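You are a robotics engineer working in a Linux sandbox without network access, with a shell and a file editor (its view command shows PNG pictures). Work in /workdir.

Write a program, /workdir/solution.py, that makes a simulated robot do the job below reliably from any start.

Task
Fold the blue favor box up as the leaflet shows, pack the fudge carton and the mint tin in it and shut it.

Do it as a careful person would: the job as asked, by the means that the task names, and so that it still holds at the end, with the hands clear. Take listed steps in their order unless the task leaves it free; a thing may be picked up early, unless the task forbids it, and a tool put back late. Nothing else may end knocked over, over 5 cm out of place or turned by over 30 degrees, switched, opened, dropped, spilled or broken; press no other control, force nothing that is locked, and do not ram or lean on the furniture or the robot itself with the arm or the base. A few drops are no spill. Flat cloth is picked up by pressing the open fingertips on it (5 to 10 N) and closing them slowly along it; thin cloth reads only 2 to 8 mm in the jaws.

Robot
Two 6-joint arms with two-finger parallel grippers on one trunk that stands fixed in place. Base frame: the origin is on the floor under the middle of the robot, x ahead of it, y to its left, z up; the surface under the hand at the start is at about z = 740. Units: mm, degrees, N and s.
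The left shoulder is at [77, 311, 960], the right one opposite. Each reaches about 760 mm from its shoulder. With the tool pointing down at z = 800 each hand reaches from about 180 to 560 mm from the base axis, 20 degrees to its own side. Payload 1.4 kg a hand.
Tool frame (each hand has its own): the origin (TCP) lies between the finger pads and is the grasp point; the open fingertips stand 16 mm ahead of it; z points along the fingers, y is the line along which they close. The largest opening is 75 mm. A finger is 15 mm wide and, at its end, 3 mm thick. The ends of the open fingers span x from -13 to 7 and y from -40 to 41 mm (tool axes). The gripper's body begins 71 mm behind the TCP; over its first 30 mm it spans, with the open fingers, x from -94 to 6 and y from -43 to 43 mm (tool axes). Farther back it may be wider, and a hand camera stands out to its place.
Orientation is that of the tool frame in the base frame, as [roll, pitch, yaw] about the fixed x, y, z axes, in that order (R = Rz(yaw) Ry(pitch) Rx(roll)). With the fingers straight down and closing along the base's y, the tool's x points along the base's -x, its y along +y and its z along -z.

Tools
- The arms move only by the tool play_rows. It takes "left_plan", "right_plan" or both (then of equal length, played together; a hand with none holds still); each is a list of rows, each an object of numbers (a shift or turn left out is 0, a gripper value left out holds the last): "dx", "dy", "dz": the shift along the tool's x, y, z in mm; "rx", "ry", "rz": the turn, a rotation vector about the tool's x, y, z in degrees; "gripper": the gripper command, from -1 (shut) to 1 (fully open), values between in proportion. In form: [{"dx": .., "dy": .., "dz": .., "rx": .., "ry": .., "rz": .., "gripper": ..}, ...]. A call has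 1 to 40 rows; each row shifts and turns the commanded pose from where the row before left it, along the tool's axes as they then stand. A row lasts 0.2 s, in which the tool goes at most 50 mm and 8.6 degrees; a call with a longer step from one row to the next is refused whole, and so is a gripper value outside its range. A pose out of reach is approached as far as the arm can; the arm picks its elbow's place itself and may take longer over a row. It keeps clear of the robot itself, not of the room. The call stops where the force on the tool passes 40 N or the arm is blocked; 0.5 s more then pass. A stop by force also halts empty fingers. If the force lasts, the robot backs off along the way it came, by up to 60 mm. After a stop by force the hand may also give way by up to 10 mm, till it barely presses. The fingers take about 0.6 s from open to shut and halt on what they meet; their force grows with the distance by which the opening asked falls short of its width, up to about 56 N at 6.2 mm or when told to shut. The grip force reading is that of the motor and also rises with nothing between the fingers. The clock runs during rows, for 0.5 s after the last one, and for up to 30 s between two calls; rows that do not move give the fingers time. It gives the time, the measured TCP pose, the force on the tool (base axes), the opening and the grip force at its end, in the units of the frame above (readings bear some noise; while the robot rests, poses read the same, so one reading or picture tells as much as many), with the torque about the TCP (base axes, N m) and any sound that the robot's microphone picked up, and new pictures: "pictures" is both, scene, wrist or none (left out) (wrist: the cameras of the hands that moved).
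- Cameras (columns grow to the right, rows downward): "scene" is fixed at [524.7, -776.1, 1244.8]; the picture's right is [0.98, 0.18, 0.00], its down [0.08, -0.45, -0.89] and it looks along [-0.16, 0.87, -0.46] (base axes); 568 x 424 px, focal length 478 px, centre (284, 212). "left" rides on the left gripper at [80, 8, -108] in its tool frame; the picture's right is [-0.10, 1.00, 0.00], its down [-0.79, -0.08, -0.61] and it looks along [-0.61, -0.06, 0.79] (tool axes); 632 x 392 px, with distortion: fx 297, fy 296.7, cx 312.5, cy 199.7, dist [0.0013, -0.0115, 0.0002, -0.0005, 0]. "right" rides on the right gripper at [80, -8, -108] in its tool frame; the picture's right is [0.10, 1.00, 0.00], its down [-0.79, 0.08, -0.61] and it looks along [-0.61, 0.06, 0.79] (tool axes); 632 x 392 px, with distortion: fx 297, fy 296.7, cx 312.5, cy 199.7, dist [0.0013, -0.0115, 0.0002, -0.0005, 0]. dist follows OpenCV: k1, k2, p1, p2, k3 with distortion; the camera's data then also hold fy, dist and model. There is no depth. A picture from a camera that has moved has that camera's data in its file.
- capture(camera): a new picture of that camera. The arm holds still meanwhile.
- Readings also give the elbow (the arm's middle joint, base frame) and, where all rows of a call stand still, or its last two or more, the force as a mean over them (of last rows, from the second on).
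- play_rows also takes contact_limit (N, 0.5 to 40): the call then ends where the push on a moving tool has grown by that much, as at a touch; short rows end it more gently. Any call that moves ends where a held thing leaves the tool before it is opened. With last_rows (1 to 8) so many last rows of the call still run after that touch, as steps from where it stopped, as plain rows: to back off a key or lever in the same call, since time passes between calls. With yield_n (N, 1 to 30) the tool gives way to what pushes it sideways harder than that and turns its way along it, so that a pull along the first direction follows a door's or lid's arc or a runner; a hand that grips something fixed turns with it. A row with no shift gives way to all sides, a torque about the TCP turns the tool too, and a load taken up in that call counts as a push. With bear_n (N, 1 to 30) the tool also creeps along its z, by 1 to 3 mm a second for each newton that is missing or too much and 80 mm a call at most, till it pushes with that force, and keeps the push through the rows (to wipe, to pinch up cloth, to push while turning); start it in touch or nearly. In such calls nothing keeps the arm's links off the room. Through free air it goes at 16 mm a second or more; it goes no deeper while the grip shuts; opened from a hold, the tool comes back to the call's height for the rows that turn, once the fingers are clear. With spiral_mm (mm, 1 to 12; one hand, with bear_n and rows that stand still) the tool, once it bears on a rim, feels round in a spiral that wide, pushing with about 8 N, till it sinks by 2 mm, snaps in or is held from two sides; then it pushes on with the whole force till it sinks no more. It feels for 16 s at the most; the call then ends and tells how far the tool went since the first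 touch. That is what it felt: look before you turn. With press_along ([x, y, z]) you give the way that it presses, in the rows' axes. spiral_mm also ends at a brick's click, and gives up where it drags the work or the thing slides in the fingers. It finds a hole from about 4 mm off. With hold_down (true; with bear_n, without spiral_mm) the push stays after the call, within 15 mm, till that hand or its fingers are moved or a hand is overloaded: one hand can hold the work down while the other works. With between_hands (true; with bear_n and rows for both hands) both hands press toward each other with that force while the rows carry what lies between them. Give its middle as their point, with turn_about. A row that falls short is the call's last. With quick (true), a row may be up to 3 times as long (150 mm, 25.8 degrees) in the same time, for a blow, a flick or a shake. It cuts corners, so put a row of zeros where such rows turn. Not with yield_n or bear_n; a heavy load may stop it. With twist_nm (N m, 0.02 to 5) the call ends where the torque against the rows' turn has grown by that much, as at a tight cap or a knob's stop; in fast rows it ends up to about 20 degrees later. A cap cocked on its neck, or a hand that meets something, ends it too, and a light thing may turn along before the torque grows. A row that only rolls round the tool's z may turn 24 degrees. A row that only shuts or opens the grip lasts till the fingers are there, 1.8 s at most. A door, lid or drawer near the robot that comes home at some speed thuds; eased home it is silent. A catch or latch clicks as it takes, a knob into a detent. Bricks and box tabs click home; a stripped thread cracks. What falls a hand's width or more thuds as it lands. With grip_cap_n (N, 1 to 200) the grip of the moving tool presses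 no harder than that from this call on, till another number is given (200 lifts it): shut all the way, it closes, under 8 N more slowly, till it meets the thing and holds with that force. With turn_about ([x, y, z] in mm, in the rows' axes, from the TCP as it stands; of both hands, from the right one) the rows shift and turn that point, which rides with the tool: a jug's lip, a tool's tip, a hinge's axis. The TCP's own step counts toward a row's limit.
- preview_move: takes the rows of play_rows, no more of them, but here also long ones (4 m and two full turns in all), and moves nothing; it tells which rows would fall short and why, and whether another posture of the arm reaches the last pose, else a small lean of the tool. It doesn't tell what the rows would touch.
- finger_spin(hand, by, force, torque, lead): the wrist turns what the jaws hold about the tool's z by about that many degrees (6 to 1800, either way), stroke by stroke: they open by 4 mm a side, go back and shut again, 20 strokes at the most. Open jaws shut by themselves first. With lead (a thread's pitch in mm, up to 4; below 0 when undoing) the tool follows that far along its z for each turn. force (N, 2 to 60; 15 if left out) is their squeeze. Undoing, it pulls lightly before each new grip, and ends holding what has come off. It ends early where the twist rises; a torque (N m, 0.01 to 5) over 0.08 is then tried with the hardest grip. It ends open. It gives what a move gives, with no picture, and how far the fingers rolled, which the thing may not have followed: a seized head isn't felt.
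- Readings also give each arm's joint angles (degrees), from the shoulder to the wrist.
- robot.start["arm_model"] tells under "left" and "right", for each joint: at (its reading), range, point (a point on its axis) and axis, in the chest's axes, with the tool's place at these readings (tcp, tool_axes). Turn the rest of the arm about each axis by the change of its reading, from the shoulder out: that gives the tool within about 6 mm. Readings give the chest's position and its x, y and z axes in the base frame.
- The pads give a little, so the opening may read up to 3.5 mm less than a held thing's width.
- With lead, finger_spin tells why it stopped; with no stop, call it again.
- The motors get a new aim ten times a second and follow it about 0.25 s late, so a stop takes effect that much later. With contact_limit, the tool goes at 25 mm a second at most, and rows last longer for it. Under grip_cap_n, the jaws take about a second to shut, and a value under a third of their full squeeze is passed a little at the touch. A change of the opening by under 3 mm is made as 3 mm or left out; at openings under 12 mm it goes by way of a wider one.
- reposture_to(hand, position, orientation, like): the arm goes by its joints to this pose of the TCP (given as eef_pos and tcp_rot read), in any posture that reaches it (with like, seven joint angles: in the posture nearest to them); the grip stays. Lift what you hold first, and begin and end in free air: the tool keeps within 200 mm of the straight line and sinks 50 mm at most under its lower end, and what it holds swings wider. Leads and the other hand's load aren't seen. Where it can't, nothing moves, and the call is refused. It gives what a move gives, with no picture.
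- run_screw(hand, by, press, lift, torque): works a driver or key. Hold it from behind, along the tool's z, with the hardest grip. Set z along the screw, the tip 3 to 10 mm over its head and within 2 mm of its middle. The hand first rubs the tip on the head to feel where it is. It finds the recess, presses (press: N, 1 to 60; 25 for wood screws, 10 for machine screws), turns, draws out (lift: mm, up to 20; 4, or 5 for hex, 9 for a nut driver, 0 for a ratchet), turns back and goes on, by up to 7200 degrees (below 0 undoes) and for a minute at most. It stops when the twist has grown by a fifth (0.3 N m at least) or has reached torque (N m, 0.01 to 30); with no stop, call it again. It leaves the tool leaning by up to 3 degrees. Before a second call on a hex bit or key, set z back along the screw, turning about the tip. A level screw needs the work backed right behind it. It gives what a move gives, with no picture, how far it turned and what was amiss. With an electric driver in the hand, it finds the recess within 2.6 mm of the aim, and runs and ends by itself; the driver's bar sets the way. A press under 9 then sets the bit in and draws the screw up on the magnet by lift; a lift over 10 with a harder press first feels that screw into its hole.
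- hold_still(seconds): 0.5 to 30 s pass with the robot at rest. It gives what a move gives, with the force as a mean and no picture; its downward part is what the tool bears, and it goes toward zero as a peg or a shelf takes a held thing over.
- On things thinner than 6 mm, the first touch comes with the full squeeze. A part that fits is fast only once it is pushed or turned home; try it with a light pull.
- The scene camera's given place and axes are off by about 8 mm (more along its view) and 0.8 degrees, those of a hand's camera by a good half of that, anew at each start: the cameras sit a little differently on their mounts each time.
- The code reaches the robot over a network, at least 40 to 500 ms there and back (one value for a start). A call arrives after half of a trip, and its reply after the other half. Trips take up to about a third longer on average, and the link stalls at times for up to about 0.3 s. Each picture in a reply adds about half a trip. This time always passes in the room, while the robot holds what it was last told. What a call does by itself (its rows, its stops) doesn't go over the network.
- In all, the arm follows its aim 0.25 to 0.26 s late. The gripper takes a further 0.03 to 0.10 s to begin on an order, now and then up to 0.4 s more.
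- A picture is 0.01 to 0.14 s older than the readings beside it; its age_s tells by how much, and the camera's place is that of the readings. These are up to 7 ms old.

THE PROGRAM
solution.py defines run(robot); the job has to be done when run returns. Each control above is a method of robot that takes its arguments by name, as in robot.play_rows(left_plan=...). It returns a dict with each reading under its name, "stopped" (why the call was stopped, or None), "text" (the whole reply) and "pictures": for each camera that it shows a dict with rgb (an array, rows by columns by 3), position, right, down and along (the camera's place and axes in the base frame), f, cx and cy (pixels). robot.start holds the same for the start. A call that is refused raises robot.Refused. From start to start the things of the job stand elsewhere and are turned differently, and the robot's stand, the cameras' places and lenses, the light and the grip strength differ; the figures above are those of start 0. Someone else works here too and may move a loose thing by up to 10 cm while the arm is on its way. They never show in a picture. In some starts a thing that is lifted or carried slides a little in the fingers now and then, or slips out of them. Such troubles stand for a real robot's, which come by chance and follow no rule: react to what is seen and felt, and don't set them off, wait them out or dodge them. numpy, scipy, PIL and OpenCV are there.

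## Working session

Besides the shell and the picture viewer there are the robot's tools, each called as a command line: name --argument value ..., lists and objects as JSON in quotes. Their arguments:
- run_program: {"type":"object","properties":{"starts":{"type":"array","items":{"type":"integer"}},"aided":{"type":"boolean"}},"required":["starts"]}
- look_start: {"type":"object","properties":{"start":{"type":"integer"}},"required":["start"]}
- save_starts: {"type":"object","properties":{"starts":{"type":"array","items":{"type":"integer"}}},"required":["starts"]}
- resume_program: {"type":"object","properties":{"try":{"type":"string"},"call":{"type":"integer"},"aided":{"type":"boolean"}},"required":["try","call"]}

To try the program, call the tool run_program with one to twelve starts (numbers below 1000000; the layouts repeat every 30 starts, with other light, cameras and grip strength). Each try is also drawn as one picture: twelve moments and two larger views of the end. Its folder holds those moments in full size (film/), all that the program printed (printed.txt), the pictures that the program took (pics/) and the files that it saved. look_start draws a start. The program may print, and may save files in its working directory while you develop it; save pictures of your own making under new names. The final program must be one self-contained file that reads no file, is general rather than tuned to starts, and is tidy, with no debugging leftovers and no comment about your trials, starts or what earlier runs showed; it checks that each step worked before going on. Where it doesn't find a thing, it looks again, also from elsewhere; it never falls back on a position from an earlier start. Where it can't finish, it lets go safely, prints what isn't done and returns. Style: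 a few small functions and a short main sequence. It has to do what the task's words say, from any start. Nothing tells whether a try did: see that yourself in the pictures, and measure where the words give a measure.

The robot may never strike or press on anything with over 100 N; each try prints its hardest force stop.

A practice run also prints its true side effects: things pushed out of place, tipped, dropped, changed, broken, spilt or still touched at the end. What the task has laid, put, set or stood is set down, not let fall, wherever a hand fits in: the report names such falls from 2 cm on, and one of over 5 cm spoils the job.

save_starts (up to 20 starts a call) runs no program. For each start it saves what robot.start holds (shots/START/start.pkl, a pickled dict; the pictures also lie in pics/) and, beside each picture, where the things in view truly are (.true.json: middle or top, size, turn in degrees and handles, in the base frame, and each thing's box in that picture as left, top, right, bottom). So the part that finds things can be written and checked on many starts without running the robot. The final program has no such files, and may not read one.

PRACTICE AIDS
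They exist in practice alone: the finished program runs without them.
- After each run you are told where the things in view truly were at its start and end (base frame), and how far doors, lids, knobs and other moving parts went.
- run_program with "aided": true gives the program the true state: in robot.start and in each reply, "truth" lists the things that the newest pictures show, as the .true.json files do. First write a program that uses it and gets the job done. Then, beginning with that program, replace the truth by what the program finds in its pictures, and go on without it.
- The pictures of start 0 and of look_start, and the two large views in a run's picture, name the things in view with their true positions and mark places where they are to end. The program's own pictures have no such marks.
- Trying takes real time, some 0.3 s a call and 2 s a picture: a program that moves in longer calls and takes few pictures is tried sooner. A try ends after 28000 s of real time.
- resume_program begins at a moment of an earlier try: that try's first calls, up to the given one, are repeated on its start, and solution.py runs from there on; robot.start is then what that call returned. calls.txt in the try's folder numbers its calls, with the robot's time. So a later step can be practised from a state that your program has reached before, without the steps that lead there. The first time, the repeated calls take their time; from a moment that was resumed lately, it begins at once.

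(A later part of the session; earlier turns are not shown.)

```bash
cd /workdir && cat src/c_arm.py src/d_sight.py
```

```text
# ---------------------------------------------------------------- the arms

# A waypoint: a point of the tool, the tool's axes, the force to push with, the jaws' opening.
Way = namedtuple('Way', 'point axes force opening', defaults=(ZERO, None))


class Arm:
    """One arm's kinematics. Its commands lead the soft joints by their friction and their give."""
    STIFFNESS = np.radians([80, 80, 80, 10, 10, 10])  # N m per degree
    FRICTION = np.array([.35, 1.5, .9, 1.5, 1.2, .8])  # degrees by which each joint trails
    SAG = np.array([0, 0, .1, -.5, 0, 0])
    BACKLASH = np.array([.15, .06, .03, .08, .08, .06])

    def __init__(self, start, side):
        model, joints = start['arm_model'][side], [0, 1, 3, 4, 5, 6]
        chest, chest_axes = np.array(start['chest position']), np.array(start['chest axes'])
        self.side, self.sign = side, SIDES[side]
        self.home, self.range = np.array(model['at'])[joints], np.array(model['range'])[joints]
        self.pivots = np.array(model['point'])[joints] @ chest_axes + chest
        self.axes = unit(np.array(model['axis'])[joints] @ chest_axes)
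        self.tcp = np.array(model['tcp']) @ chest_axes + chest
        self.tool = Rotation.from_matrix((np.array(model['tool_axes']) @ chest_axes).T).as_matrix()
        self.errors, self.lag, self.way = np.zeros(12), np.zeros((2, 6)), np.zeros(6)
        self.point, self.opening = TIP, 75
        self.read(start)
        self.restart()

    def read(self, reply):
        self.joints = np.delete(reply[self.side + '_joint angles'], 2)
        self.width = reply[self.side + '_width']
        axes = Rotation.from_euler('xyz', reply[self.side + '_tcp_rot'], degrees=True).as_matrix()
        self.reading = np.array(reply[self.side + '_eef_pos']), axes

    def restart(self):
        """Takes up the commands from where the arm is, as the robot does after a stop."""
        self.sent, self.goal = self.reading, Way(*self.pose())
        self.wanted, self.anchor, self.command = (self.joints.copy() for _ in range(3))

    def chain(self, joints, errors=np.zeros(12)):
        """The TCP, the tool's axes and each joint's pivot and axis, given the joints' and the foot's errors."""
        turn, pivots, axes = turned(errors[9:]), [], []
        shift = errors[6:9] + self.pivots[0] - turn @ self.pivots[0]
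        for pivot, axis, angle in zip(self.pivots, self.axes, joints + errors[:6] - self.home):
            pivots.append(turn @ pivot + shift)
            axes.append(turn @ axis)
            turn = turn @ rot(axis, angle)
            shift = pivots[-1] - turn @ pivot
        return turn @ self.tcp + shift, turn @ self.tool, np.array(pivots), np.array(axes)

    def pose(self):
        tcp, tool = self.chain(self.joints - self.BACKLASH * self.way, self.errors)[:2]
        return tcp + tool @ self.point, tool

    def use(self, point):
        """Waypoints refer to this point of the tool from now on."""
        self.goal = self.goal._replace(point=self.goal.point + self.goal.axes @ (point - self.point))
        self.point = np.array(point, float)

    def solve(self, way, joints):
        """The joint readings nearest to these that reach the waypoint, and the miss."""
        low, high = self.range[:, 0] + [5, 5, 12, 4, 4, 3], self.range[:, 1] - 4
        for _ in range(40):
            tcp, tool, pivots, axes = self.chain(joints - self.BACKLASH * self.way, self.errors)
            miss = np.r_[(way.point - way.axes @ self.point - tcp) / 200, np.radians(rotvec(way.axes @ tool.T))]
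            if np.linalg.norm(miss) < 2e-4:
                break
            jacobian = np.c_[np.cross(axes, tcp - pivots) / 200, axes].T
            step = jacobian.T @ np.linalg.solve(jacobian @ jacobian.T + 1e-3 * np.eye(6), miss)
            joints = np.clip(joints + np.degrees(step) / max(1, 2 * np.abs(step).max()), low, high)
        return joints, 200 * np.linalg.norm(miss)

    def margin(self, way):
        """How many degrees the joints keep from their limits at a waypoint."""
        bearing = heading(way.point - self.pivots[0])
        roll = np.clip(self.sign * wrap(heading(-way.axes[:, 0]) - bearing), -110, 110)
        joints, miss = self.solve(way, np.array([-self.sign * bearing, 45, 80, 60, 90, roll]))
        return min(*(joints - self.range[:, 0]), *(self.range[:, 1] - joints), joints[2] - 20) - miss

    def lead(self):
        friction = self.FRICTION.copy()
        friction[1] = .35 + .0037 * np.hypot(*(self.goal.point - self.pivots[0])[:2])
        return self.SAG + friction * self.way + np.where(self.way > 0, self.lag[1], self.lag[0])

    def count(self, way, speed, turn):
        """The number of rows to a waypoint."""
        return int(np.ceil(max(1, np.linalg.norm(way.point - self.goal.point) / speed,
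                               np.linalg.norm(rotvec(self.goal.axes.T @ way.axes)) / turn,
                               np.linalg.norm(way.force - self.goal.force) / 3)))

    def advance(self, way, share):
        """Takes the goal a share of the way on; gives the joint command and the opening."""
        point, axes, force, _ = self.goal
        self.goal = Way(point + (way.point - point) * share, axes @ turned(rotvec(axes.T @ way.axes) * share),
                        force + (way.force - force) * share)
        self.wanted, miss = self.solve(self.goal, self.wanted)
        if miss > 8:
            raise Failed(f'the {self.side} hand cannot reach {self.goal.point.round()}')
        moved = np.abs(self.wanted - self.anchor) > .12
        self.way[moved], self.anchor[moved] = np.sign(self.wanted - self.anchor)[moved], self.wanted[moved]
        tcp, tool, pivots, axes = self.chain(self.wanted)
        torques = np.cross(axes, tcp + tool @ self.point - pivots) @ self.goal.force / 1000
        self.command = self.wanted + self.lead() + torques / self.STIFFNESS
        if way.opening is None:
            return self.command, None
        self.opening += (way.opening - self.opening) * share
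        return self.command, self.opening

    def nudge(self):
        """Learns from where the joints came to rest in free air, and commands what is missing."""
        miss, before = self.wanted - self.joints, self.lead()
        used = (self.way > 0).astype(int), np.arange(6)
        self.lag[used] = np.clip(self.lag[used] + miss, -self.FRICTION, self.FRICTION)
        short = np.abs(miss) > [.15, .15, .15, .3, .3, .6]
        self.way[short], self.anchor = np.sign(miss[short]), self.wanted.copy()
        self.command = self.command + np.where(short, self.lead() - before, 0)
        return self.command, None

    def rows(self, command, opening):
        """The rows that take the commanded pose to that of these joint angles."""
        point, axes = self.sent
        self.sent = self.chain(np.clip(command, self.range[:, 0] + 1, self.range[:, 1] - 1))[:2]
        shift, turn = self.sent[0] - point, rotvec(axes.T @ self.sent[1])
        count = int(np.ceil(max(1, np.linalg.norm(shift) / 49, np.linalg.norm(turn) / 8.5)))
        steps = [np.r_[shift @ axes @ turned(turn * i / count), turn] / count for i in range(count)]
        rows = [dict(zip(('dx', 'dy', 'dz', 'rx', 'ry', 'rz'), step.tolist())) for step in steps]
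        if opening is not None:
            rows[-1]['gripper'] = float(np.clip(opening / 37.5 - 1, -1, 1))
        return rows


# ---------------------------------------------------------------- sight

LABELS = {'mint tin': (50, 50, 78), 'fudge carton': (55, 36, 95)}  # length, width, per cent of that rectangle


class View:
    """One picture, with its colours sorted and the camera's place."""

    def __init__(self, picture, arm):
        self.lens, self.arm, self.joints = picture, arm, arm.joints - arm.BACKLASH * arm.way
        self.rgb = cv2.GaussianBlur(picture['rgb'].astype(np.float32), (0, 0), .7)
        self.contrast = self.rgb[..., 2] - self.rgb[..., 0]
        self.blue = self.contrast / (self.rgb[..., 2] + self.rgb[..., 0] + 30)
        grey = cv2.morphologyEx(np.uint8(np.abs(self.blue - .02) < .12), cv2.MORPH_OPEN, np.ones((7, 7)))
        self.hidden = cv2.dilate(grey, np.ones((7, 7))).astype(np.float32)  # the robot, mostly
        self.cover = np.where(self.blue > .2, 1, self.hidden - 1)
        axes = Rotation.from_matrix(np.array([picture[k] for k in ('right', 'down', 'along')]).T).as_matrix()
        tcp, tool = arm.reading
        self.mount = (picture['position'] - tcp) @ tool, tool.T @ axes

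    def aim(self, errors):
        """Places the camera, given the errors of the arm and of the camera's mount."""
        self.tcp, self.tool = self.arm.chain(self.joints, errors[:12])[:2]
        self.eye = self.tcp + self.tool @ (self.mount[0] + errors[12:15])
        self.axes = self.tool @ turned(errors[15:]) @ self.mount[1]

    def project(self, points):
        local, lens = (points - self.eye) @ self.axes, self.lens
        x, y = np.moveaxis(local[..., :2] / np.maximum(local[..., 2:], 1e-3), -1, 0)
        k1, k2, p1, p2, k3 = lens.get('dist', [0] * 5)
        r2 = np.minimum(x * x + y * y, 2.5)
        scale = 1 + r2 * (k1 + r2 * (k2 + r2 * k3))
        x, y = x * scale + 2 * p1 * x * y + p2 * (r2 + 2 * x * x), y * scale + 2 * p2 * x * y + p1 * (r2 + 2 * y * y)
        return np.stack([lens['f'] * x + lens['cx'], lens.get('fy', lens['f']) * y + lens['cy']], -1)

    @staticmethod
    def sample(image, pixels, outside=0., order=1):
        return map_coordinates(image, [pixels[..., 1], pixels[..., 0]], order=order, cval=outside)

    def edges(self, rims, places, reach):
        """The rim samples at which blue should end in this picture, and where it does so nearby.

        Gives those samples, their pixels, the direction out of the blue and the offset (or nan)."""
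        points = CARD.put(rims, places)
        shown = self.sample(self.hidden, self.project(points), 1) == 0
        rims, points = rims[shown], points[shown]
        rays, distance = unit(points - self.eye), np.linalg.norm(points - self.eye, axis=1)
        along = np.einsum('nij,nj->ni', places[0][rims[:, 0].astype(int)], rims[:, 4:])
        aside = unit(np.cross(rays, along)) * 1.2 / self.lens['f']
        (depth1, blue1), (depth2, blue2) = (CARD.cast(self.eye, rays + k * aside, places) for k in (1, -1))
        shown = (blue1 != blue2) & (CARD.cast(self.eye, rays, places)[0] > distance - 2)
        pixels = self.project(points[shown])
        out = unit(self.project(self.eye + (rays + aside * np.where(blue1, -1, 1)[:, None])[shown]) - pixels)
        steps = np.arange(-reach - 2, reach + 2.1, .5)
        line = pixels[:, None] + steps[:, None] * out[:, None]
        blue, contrast = self.sample(self.blue, line), self.sample(self.contrast, line)
        drop = contrast[:, 2:-6] - contrast[:, 6:-2]
        valid = (blue[:, :-8] > .2) & (blue[:, :-8] - blue[:, 7:-1] > .17) & (drop > 8)
        valid &= self.sample(self.hidden, line[:, 8:], 1) == 0
        best = (valid * drop * np.exp(-(steps[4:-4] / reach) ** 2)).argmax(1)
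        weights = np.maximum(drop, 1e-3) ** 4 * (np.abs(np.arange(drop.shape[1]) - best[:, None]) <= 3)
        offsets = np.where(valid.any(1), weights @ steps[4:-4] / weights.sum(1), np.nan)
        return rims[shown], pixels, out, offsets

    def find(self, name):
        """At how many levels of brightness a thing's printed label shows, and its x, y and heading."""
        grid = np.stack(np.meshgrid(np.arange(150., 720), np.arange(-640, 640), [TABLE + 19]), -1)[:, :, 0]
        pixels, disc = self.project(grid), cv2.getStructuringElement(cv2.MORPH_ELLIPSE, (9, 9))
        white, blue = np.float32(self.sample(self.rgb.min(2), pixels)), self.sample(self.blue, pixels)
        paper, found = cv2.morphologyEx(white, cv2.MORPH_CLOSE, disc), []
        for level in np.geomspace(50, 245, 36):
            pale = cv2.morphologyEx(np.uint8(paper > level), cv2.MORPH_OPEN, disc)
            for contour in cv2.findContours(pale, cv2.RETR_LIST, cv2.CHAIN_APPROX_SIMPLE)[0]:
                middle, size, angle = cv2.minAreaRect(contour)
                shape = max(size) + 1, min(size) + 1, 100 * cv2.contourArea(contour) / (np.prod(size) + 1)
                if np.abs(np.subtract(shape, LABELS[name])) @ [1, 1, .5] < 14:
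                    label, angle = cv2.drawContours(0 * pale, [contour], 0, 1, -1) > 0, angle + 90 * (size[0] < size[1])
                    ends = self.sample(blue, middle + np.outer([-36, 36], [cos(angle), sin(angle)])) - blue[label].mean()
                    if np.mean(white[label] < .88 * paper[label]) > .1 and abs(blue[label].mean()) < .22:
                        found += [(*(grid[0, 0, :2] + middle), angle)] * int(name == 'mint tin' or ends.max() < -.12)
        return max([(0, 0, 0, 0)] + [(sum(np.hypot(x - a, y - b) < 4 for a, b, _ in found), x, y, angle)
                                     for x, y, angle in found])


class Sight:
    """A running estimate of the box's place, its hinge angles and the errors of both arms."""
    POSE, ANGLES = slice(0, 3), slice(3, 3 + len(NAMES))
    # For each arm: the errors of its joints, foot and camera mount, then what the posture adds to the joints'.
    ERRORS = dict(zip(SIDES, ANGLES.stop + np.arange(48).reshape(2, 24)))
    LASTING = [1, 1.2, 1.2, 3, 1.5, 2.5, 10, 3, 3, .5, .8, .1, 5, 4, 6, .4, .4, .4]
    PASSING = [.1, .12, .12, .25, .25, .3]

    def __init__(self):
        spread = np.r_[300, 300, 90, np.ones(len(NAMES)), (self.LASTING + self.PASSING) * 2]
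        self.state, self.covariance = np.zeros(len(spread)), np.diag(spread ** 2)
        self.random = np.random.default_rng(0)

    def __getitem__(self, name):
        return self.state[3 + NAMES.index(name)]

    def __setitem__(self, name, angle):
        self.state[3 + NAMES.index(name)] = angle

    def forget(self, indices, spread):
        self.covariance[indices], self.covariance[:, indices] = 0, 0
        self.covariance[indices, indices] = np.square(spread)

    def loosen(self, views, moved):
        """Allows for what has changed since the last pictures."""
        self.covariance[self.POSE, self.POSE] += np.diag([moved, moved, moved / 3]) ** 2
        self.forget(np.arange(3, self.ANGLES.stop), np.clip(np.abs(self.state[self.ANGLES]) / 2, .2, 6))
        for view in views:
            passing = self.ERRORS[view.arm.side][18:]
            self.state[passing] = 0
            self.forget(passing, self.PASSING)

    def errors(self, state, arm):
        errors = state[self.ERRORS[arm.side]]
        return np.r_[errors[:6] + errors[18:], errors[6:18]]

    def arrange(self, state, views):
        for view in views:
            view.aim(self.errors(state, view.arm))
        return CARD.places(state[self.POSE], state[self.ANGLES])

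    def search(self, views, around, spread):
        """The state whose place of the box, within a spread, best covers the blue in the pictures."""
        self.arrange(self.state, views)
        u, v, z = CARD.put(CARD.faces, CARD.places(ZERO, self.state[self.ANGLES])).T
        poses = around + self.random.uniform(-1, 1, (20 * spread[0] + 500, 3)) * spread
        for step in (20, 12, 7, 4, 2):
            x, y, turn = poses.T[..., None]
            points = np.stack([x + u * cos(turn) - v * sin(turn), y + u * sin(turn) + v * cos(turn), z + 0 * x], -1)
            scores = sum(view.sample(view.cover, view.project(points), order=0).sum(1) for view in views)
            best = poses[np.argsort(-scores)[:40]]
            poses = np.r_[best, np.repeat(best, 15, 0) + self.random.normal(0, step, (600, 3)) * [1, 1, .4]]
        return np.r_[best[0], self.state[3:]]

    def scan(self, state, views, names):
        """The angles of a chain of hinges that the pictures bear out best."""
        indices, state = [3 + NAMES.index(name) for name in names], state.copy()
        faces, rims = (samples[np.isin(samples[:, 0], CARD.carried(names[0]))] for samples in (CARD.faces, CARD.rims))

        def score(angles, reach):
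            state[indices] = angles
            places = self.arrange(state, views)
            return sum(np.sum(np.nan_to_num(np.exp(-2 * (view.edges(rims, places, reach)[3] / reach) ** 2)) - .3)
                       + np.minimum(view.sample(view.cover, view.project(CARD.put(faces, places))), 0).sum() for view in views)
        low = -50 if 'ear' in names[0] else -3
        tried = [state[indices], *self.random.uniform(low, 112, (60 * len(names) ** 2, len(names)))]
        for reach in (9, 6, 4, 3):
            best = sorted(tried, key=lambda angles: -score(angles, reach))[:5]
            tried = best + [angles + self.random.normal(0, reach * .7, len(names)) for angles in best * 5 * len(names)]
        return best[0]

    def settle(self, state, misses, noise):
        """One Gauss-Newton step toward the likeliest state; gives it and its covariance."""
        miss = misses(state)
        slopes = np.array([misses(state + step) - miss for step in np.eye(len(state)) * .01]).T / .01
        weights = 1 / (noise ** 2 + 4 * miss ** 2)
        known = np.linalg.inv(self.covariance)
        covariance = np.linalg.inv(slopes.T * weights @ slopes + known)
        return state - covariance @ (slopes.T @ (weights * miss) + known @ (state - self.state)), covariance

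    def fit(self, state, views, reaches):
        """Draws the model onto the pictures' edges; gives it, its covariance and the share that matches."""
        for reach in reaches:
            places = self.arrange(state, views)
            found = [view.edges(CARD.rims, places, reach) for view in views]
            offsets = np.concatenate([edge[3] for edge in found])

            def misses(trial):
                places = self.arrange(trial, views)
                moves = [np.sum((view.project(CARD.put(rims, places)) - pixels) * out, 1)
                         for view, (rims, pixels, out, _) in zip(views, found)]
                return (np.concatenate(moves) - offsets)[np.isfinite(offsets)]
            state, covariance = self.settle(state, misses, .5 + reach / 2)
        return state, covariance, np.sum(np.abs(offsets) < 1.5) / (len(offsets) + 10)

    def guesses(self, views):
        """States from which to start a fit, in rounds that trust the last estimate less and less."""
        yield [self.state, self.search(views, self.state[self.POSE], (40, 40, 12))]
        yield [self.search(views, (430, 0, turn), (200, 350, 30)) for turn in range(0, 360, 60)]

    def observe(self, views, moved, folded=()):
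        """Updates the estimate from pictures; folded names the hinges whose angles are in doubt."""
        self.loosen(views, moved)
        for guesses in self.guesses(views):
            state = max((self.fit(guess, views, (24, 14, 8, 4)) for guess in guesses), key=lambda fit: fit[2])[0]
            if folded:
                indices = [3 + NAMES.index(name) for name in folded]
                self.state[indices] = state[indices] = self.scan(state, views, list(folded))
                self.forget(indices, 6)
            if np.abs(state - self.state)[self.POSE].max() > 25:
                self.state[self.POSE] = state[self.POSE]
                self.forget([0, 1, 2], [30, 30, 10])
            state, covariance, self.match = self.fit(state, views, (8, 4, 3))
            if self.match > .55:
                self.state, self.covariance = state, covariance
                return True
        return False

    def sight_fingers(self, views):
        """Calibrates a camera's mount by the open fingertips, which stay dark in all of its pictures."""
        view, light = views[0], np.max([view.rgb for view in views], axis=(0, 3))

        def tips(state):
            self.arrange(state, [view])
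            return view.project(view.tcp + np.array([[5.2, -39.6, 15.5], [5.2, 39.6, 15.5]]) @ view.tool.T)
        seen = []
        for left, top in np.round(tips(self.state) - 25).astype(int):
            window = cv2.resize(light[top:top + 60, left:left + 50], None, fx=4, fy=4, interpolation=cv2.INTER_CUBIC)
            dark = window < (np.percentile(window, 5) + np.median(window[:60])) / 2
            labels, stats = cv2.connectedComponentsWithStats(np.uint8(dark))[1:3]
            rows, columns = np.nonzero(labels == 1 + stats[1:, cv2.CC_STAT_AREA].argmax())
            seen.append((left - .4 + columns[rows < rows.min() + 6].mean() / 4, top - .5 + rows.min() / 4))
        state = self.state
        for noise in (20, 5, 1, .4):
            state, covariance = self.settle(state, lambda trial: (tips(trial) - seen).ravel(), noise)
        self.state, self.covariance = state, covariance
```

```bash
cd /workdir && cat src/e_rig.py src/f_prep.py
```

```text
# ---------------------------------------------------------------- the robot

# The left hand's x, y, height, heading and pitch for looking over the table.
LOOKOUTS = (385, 150, 180, -70, 0), (330, 340, 160, 0, 8), (430, 330, 160, 0, -5), (460, 190, 150, 10, -20)


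class Rig:
    """Moves both arms through waypoints and keeps the estimate of the box up to date."""

    def __init__(self, robot):
        self.robot, self.sight, self.clicks, self.extra = robot, Sight(), 0, Counter()
        self.left, self.right = self.arms = [Arm(robot.start, side) for side in SIDES]

    def take(self, reply):
        for arm in self.arms:
            arm.read(reply)
        self.clicks += sum(line.count('click') for line in reply['text'].splitlines() if 'heard' in line)
        return reply

    def play(self, ticks, **options):
        """Plays ticks, each of which gives some arms a joint command and an opening."""
        arms, done = {arm for tick in ticks for arm in tick}, 0
        while done < len(ticks):
            plans, origins = {arm: [] for arm in arms}, []
            while done < len(ticks) and len(origins) < 32:
                for arm, order in ticks[done].items():
                    plans[arm] += arm.rows(*order)
                origins += [done] * max(1, max(map(len, plans.values())) - len(origins))
                for rows in plans.values():
                    rows += [{'dx': 0.} for _ in range(len(origins) - len(rows))]
                done += 1
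            reply = self.take(self.robot.play_rows(**{a.side + '_plan': p for a, p in plans.items()}, **options))
            stop = reply['stopped'] or 'out of reach' in reply['text'] and 'a hand could not follow its path'
            if stop and 'left the tool' in stop:  # the caller checks what it holds; the rest is played again
                row = re.search(r'row (\d+)', stop)
                done, arms = origins[min(int(row[1]), len(origins)) - 1 if row else -1], self.arms
                for arm in arms:
                    arm.sent = arm.reading
                    ticks[done][arm] = next((t[arm] for t in ticks[done::-1] if arm in t), (arm.command, None))
            elif stop:
                for arm in self.arms:
                    arm.restart()
                raise Failed(stop)

    def move(self, paths, speed=20, turn=6, rest=1, fix=0):
        """Takes each arm through its waypoints at so many mm and degrees a row; fix trims the end."""
        ticks = []
        for stage in range(max(map(len, paths.values()))):
            ways = {arm: path[stage] for arm, path in paths.items() if stage < len(path)}
            count = max(arm.count(way, speed, turn) for arm, way in ways.items())
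            ticks += [{arm: arm.advance(way, 1 / left) for arm, way in ways.items()} for left in range(count, 0, -1)]
        self.play(ticks + [{} for _ in range(rest)])
        for _ in range(fix):
            self.play([{arm: arm.nudge() for arm in paths}, {}])

    def travel(self, paths, **options):
        self.move(paths, **{'speed': 40, 'turn': 8, 'rest': 0, **options})

    def grip(self, arm, opening, **options):
        arm.opening = opening
        self.play([{arm: (arm.command, opening)}, {}, {}], **options)

    def wait(self, seconds):
        self.take(self.robot.hold_still(seconds=seconds))

    def views(self, arms):
        still = {arm.side + '_plan': [{'dx': 0.}] for arm in arms}
        pictures = self.take(self.robot.play_rows(**still, pictures='wrist'))['pictures']
        views = [View(pictures[arm.side], arm) for arm in arms]
        self.sight.arrange(self.sight.state, views)
        return views

    def learn(self, views, moved, folded=()):
        seen = self.sight.observe(views, moved, folded)
        for arm in self.arms:
            arm.errors = self.sight.errors(self.sight.state, arm)[:12]
        return seen

    def hover(self, paths):
        """Goes near the card and corrects, by a close look, where the hands stand to it."""
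        self.travel(paths, rest=1)
        before = self.sight.state[:3].copy()
        if not self.learn(self.views(list(paths)), 2) or np.abs(self.sight.state[:3] - before).max() > 12:
            raise Failed('the box is not where it was')

    def withdraw(self, arms, height=110):
        """Stops pushing, draws the fingers back along their length and lifts them."""
        paths = {}
        for arm in arms:
            point, axes = arm.goal[:2]
            back = point - axes[:, 2] * np.clip(TABLE + height - point[2], 0, 50)
            paths[arm] = [Way(point, axes), Way(back, axes), Way(np.r_[back[:2], max(back[2], TABLE + height)], axes)]
        self.move(paths, speed=15, rest=0)

    def make_room(self, arm):
        """Parks the other hand."""
        self.travel({other: [Way(np.array([300, other.sign * 330, TABLE + 150]), DOWN)]
                     for other in self.arms if other is not arm})

    def overlook(self, x, y, z, swing, pitch, middle=0):
        """Takes both hands above the table, as mirror images about y = middle, and gives their pictures."""
        for arm in self.arms:
            arm.use(TIP)
        self.travel({arm: [Way(np.array([x, middle + arm.sign * y, TABLE + z]),
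                               rot(Z, arm.sign * swing) @ rot(Y, pitch) @ DOWN)]
                     for arm in self.arms}, rest=1)
        return self.views(self.arms)

    def survey(self, folded=()):
        """Finds the box's place and the named hinges' angles from above."""
        faces = CARD.faces[np.isin(CARD.faces[:, 0], CARD.carried([*folded, 'base'][0]))]
        middle = CARD.put(faces, self.sight.arrange(self.sight.state, []))[:, 1].mean().clip(-130, 130)
        for place in (*LOOKOUTS[0], middle), *LOOKOUTS:
            if self.learn(self.overlook(*place), 15, folded):
                return
        raise Failed('the box is not to be seen')

    def recover(self):
        """Lets go, backs away and gives both arms a known commanded pose again."""
        for arm in self.arms:
            arm.restart()
            self.grip(arm, min(arm.width + 12, 75), grip_cap_n=200)
        for arm in self.arms:
            with suppress(Failed):
                self.withdraw([arm])
        for arm in self.arms:
            point, axes = arm.reading
            angles = Rotation.from_matrix(axes).as_euler('xyz', degrees=True)
            with suppress(self.robot.Refused):
                self.take(self.robot.reposture_to(hand=arm.side, position=point.tolist(), orientation=angles.tolist(),
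                                                  like=np.insert(arm.joints, 2, 0).tolist()))
            arm.restart()
            arm.sent = point, axes


class Frame:
    """Axes on the box: x along a hinge, away from the robot, y inward, z up.

    The hand on the outer side is the worker, the other the holder; the left hand works in a mirror image."""

    def __init__(self, rig, origin, inward):
        self.sight, self.origin, self.inward = rig.sight, np.r_[origin, 0], np.r_[inward, 0]
        mirror = 1 if (rot(Z, self.sight.state[2]) @ self.inward)[1] > 0 else -1
        self.mirror, (self.holder, self.worker) = np.array([1, mirror, 1]), rig.arms[::mirror]

    def place(self):
        x, y, turn = self.sight.state[:3]
        inward = rot(Z, turn) @ self.inward
        return [x, y, TABLE] + rot(Z, turn) @ self.origin, np.c_[np.cross(inward, Z) * self.mirror[1], inward, Z]

    def __call__(self, point, turn=np.eye(3), force=ZERO, opening=None):
        origin, axes = self.place()
        return Way(origin + axes @ point, axes @ turn @ DOWN * self.mirror, axes @ force, opening)

    def where(self, arm):
        origin, axes = self.place()
        return (arm.pose()[0] - origin) @ axes


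def lifted(way, height, opening=None):
    return Way(way.point + height * Z, way.axes, ZERO, opening)


# ---------------------------------------------------------------- finding and moving things

def calibrate(rig):
    """Finds the flat blank, and by it and the fingertips the errors of the arms and their cameras."""
    for arm in rig.arms:
        rig.grip(arm, 75)
    pairs = [rig.overlook(*place) for place in LOOKOUTS]
    for views in zip(*pairs):
        rig.sight.sight_fingers(views)
    views = sorted(sum(pairs, []), key=lambda view: -np.sum(view.blue[:200] > .3))
    seen = [view.arm for view in views if rig.learn([view], 0)]
    if any(arm not in seen for arm in rig.arms):
        raise Failed('the blank is not to be seen')


def locate(rig, name):
    """The x, y and heading of the carton or the tin."""
    for place in LOOKOUTS:
        votes, *found = max(view.find(name) for view in rig.overlook(*place))
        if votes > 1:
            return np.array(found)
    raise Failed(f'the {name} is not to be seen')


def grasp_at(arm, name, place):
    """The most upright grasp of a thing that the arm reaches."""
    outward = unit(np.r_[place[:2] - arm.pivots[0][:2], 0])
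    along = place[2] if name == 'fudge carton' else heading(outward)
    along = heading(outward) + wrap(along - heading(outward), 180)
    for lean in range(0, 41, 4):
        axes = rot(np.cross(outward, Z), lean) @ rot(Z, along) @ DOWN
        way = Way(np.r_[place[:2], TABLE + 9] + axes[:, 2] * (5 - 18 * abs(axes[2, 1])), axes)
        if min(arm.margin(way), arm.margin(lifted(way, 70))) > 5:
            return way
    raise Failed(f'the {name} is out of reach')


def pick(rig, name, place):
    """Takes a thing by its sides, after a close look; gives the arm that holds it."""
    arm = rig.left if place[1] > 0 else rig.right
    rig.make_room(arm)
    for _ in range(4):
        rig.travel({arm: [lifted(grasp_at(arm, name, place), 70, 75)]}, rest=1)
        votes, *seen = rig.views([arm])[0].find(name)
        if not votes:
            break
        shift, place = np.hypot(*(seen - place)[:2]), np.array(seen)
        if shift < 15:
            way = grasp_at(arm, name, place)
            rig.move({arm: [lifted(way, 25), way]}, speed=12, fix=1)
            rig.grip(arm, 0, grip_cap_n=22)
            check_held(arm, name)
            return arm
    raise Failed(f'the {name} is not where it was')


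def check_held(arm, name):
    if abs(arm.width - LABELS[name][1]) > 6:
        raise Failed(f'the {name} is not in the {arm.side} hand')


def set_down(rig, arm, name, path):
    """Carries the held thing along a path, sets it down at its end and lets go."""
    for way in path[:-1]:
        rig.move({arm: [way]}, rest=0)
        check_held(arm, name)
    rig.move({arm: [lifted(path[-1], 8)]}, speed=10, fix=1)
    rig.move({arm: [path[-1]._replace(force=-3 * Z)]}, speed=5)
    rig.grip(arm, arm.width + 12, grip_cap_n=200)
    rig.withdraw([arm])


def is_aside(place):
    return abs(place[1]) > 385 and np.hypot(place[0] - 60, abs(place[1]) - 300) < 465


def set_aside(rig, name):
    """Moves a thing to a bare spot of the table beyond the room that the folding needs."""
    place = locate(rig, name)
    if is_aside(place):
        return True
    view = rig.overlook(*LOOKOUTS[1])[int(place[1] < 0)]
    patch = np.stack(np.meshgrid(np.arange(-60, 61, 10), np.arange(-45, 46, 10), [0]), -1)
    spots = [np.array([x, y * view.arm.sign, TABLE + 4]) for y in (415, 440) for x in (380, 330, 430, 290)]
    spot = max(spots, key=lambda spot: round(np.mean(view.sample(view.cover, view.project(spot + patch)) < 0), 1))
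    arm = pick(rig, name, place)
    set_down(rig, arm, name, [lifted(arm.goal, 18), Way(spot + 18 * Z, DOWN), Way(spot, DOWN)])


def off_station(rig, station):
    """How far the box has to be shifted and turned to stand at a station."""
    shift, turn = np.r_[station[:2] - rig.sight.state[:2], 0], wrap(station[2] - rig.sight.state[2])
    return shift, turn


def drag(rig, station):
    """Slides the flat blank toward a station under the fingertips: with one hand, or with both to turn it."""
    (x, y, now), turn = rig.sight.state[:3], off_station(rig, station)[1]
    middle = np.array([x, y, TABLE + 3]) - 50 * rot(Z, now) @ X
    shift = np.r_[station[:2], TABLE + 3] - 50 * rot(Z, station[2]) @ X - middle
    if np.linalg.norm(shift) > 45:
        turn, spots = 0, {rig.left if middle[1] > 0 else rig.right: ZERO}
    else:
        turn = np.clip(turn, -50, 50)
        spots = {arm: 30 * rot(Z, now) @ X + arm.sign * 100 * rot(Z, -turn / 2) @ Y for arm in rig.arms}
    paths = {}
    for arm, spot in spots.items():
        points = np.array([middle + shift * k + rot(Z, turn * k) @ spot for k in np.linspace(0, 1, 7)])
        pulls = 4.5 * unit(np.gradient(points, axis=0)) - 6 * Z
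        axes = rot(X, -25 * arm.sign) @ rot(Y, -12) @ DOWN
        paths[arm] = [Way(points[0], axes), Way(points[0], axes, -6 * Z)] + [
            Way(point, axes, pull) for point, pull in zip(points[1:], pulls[1:])] + [Way(points[-1], axes, -6 * Z)]
    rig.hover({arm: [lifted(path[0], 40, 0)] for arm, path in paths.items()})
    rig.move(paths, speed=10)
    rig.withdraw(paths, 60)
    rig.sight.state[:3] = *(middle + shift + 50 * rot(Z, now + turn) @ X)[:2], now + turn


def carry(rig, station):
    """Slides the box toward a station by one of its raised sides, as far as one grip allows."""
    (x, y, now), (shift, turn), choices = rig.sight.state[:3], off_station(rig, station), []
    for arm in rig.arms:
        for v, flip in ((-89, 0), (-89, 180), (89, 0), (89, 180)):
            path, margins = [], [np.inf]
            for k in np.linspace(0, 1, 9):
                way = Way([x, y, TABLE + 30] + shift * k + rot(Z, now + turn * k) @ Y * v, rot(Z, now + turn * k + flip) @ DOWN)
                margins.append(arm.margin(lifted(way, 50)))
                if margins[-1] < 6:
                    break
                path.append(way)
            choices.append((len(path), min(margins[:len(path) + 1]), arm, path))
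    count, _, arm, path = max(choices, key=lambda choice: choice[:2])
    if count < 2:
        raise Failed('the box is out of reach')
    rig.make_room(arm)
    rig.hover({arm: [lifted(path[0], 50, 50)]})
    rig.move({arm: path[:1]}, speed=10, fix=1)
    rig.grip(arm, 0)
    rig.move({arm: path}, speed=10, turn=4, fix=1)
    rig.grip(arm, 50)
    rig.withdraw([arm], 80)
    rig.sight.state[:3] += np.r_[shift[:2], turn] * (count - 1) / 8


def bring(rig, station):
    """Gets the box to the station that suits the next step."""
    for _ in range(12):
        shift, turn = off_station(rig, station)
        if np.linalg.norm(shift) < 18 and abs(turn) < 6:
            return
        flat = min(rig.sight[f'{side} side'] for side in SIDES) < 65
        (drag if flat else carry)(rig, station)
        rig.survey()
    raise Failed('the box does not come to its place')
```

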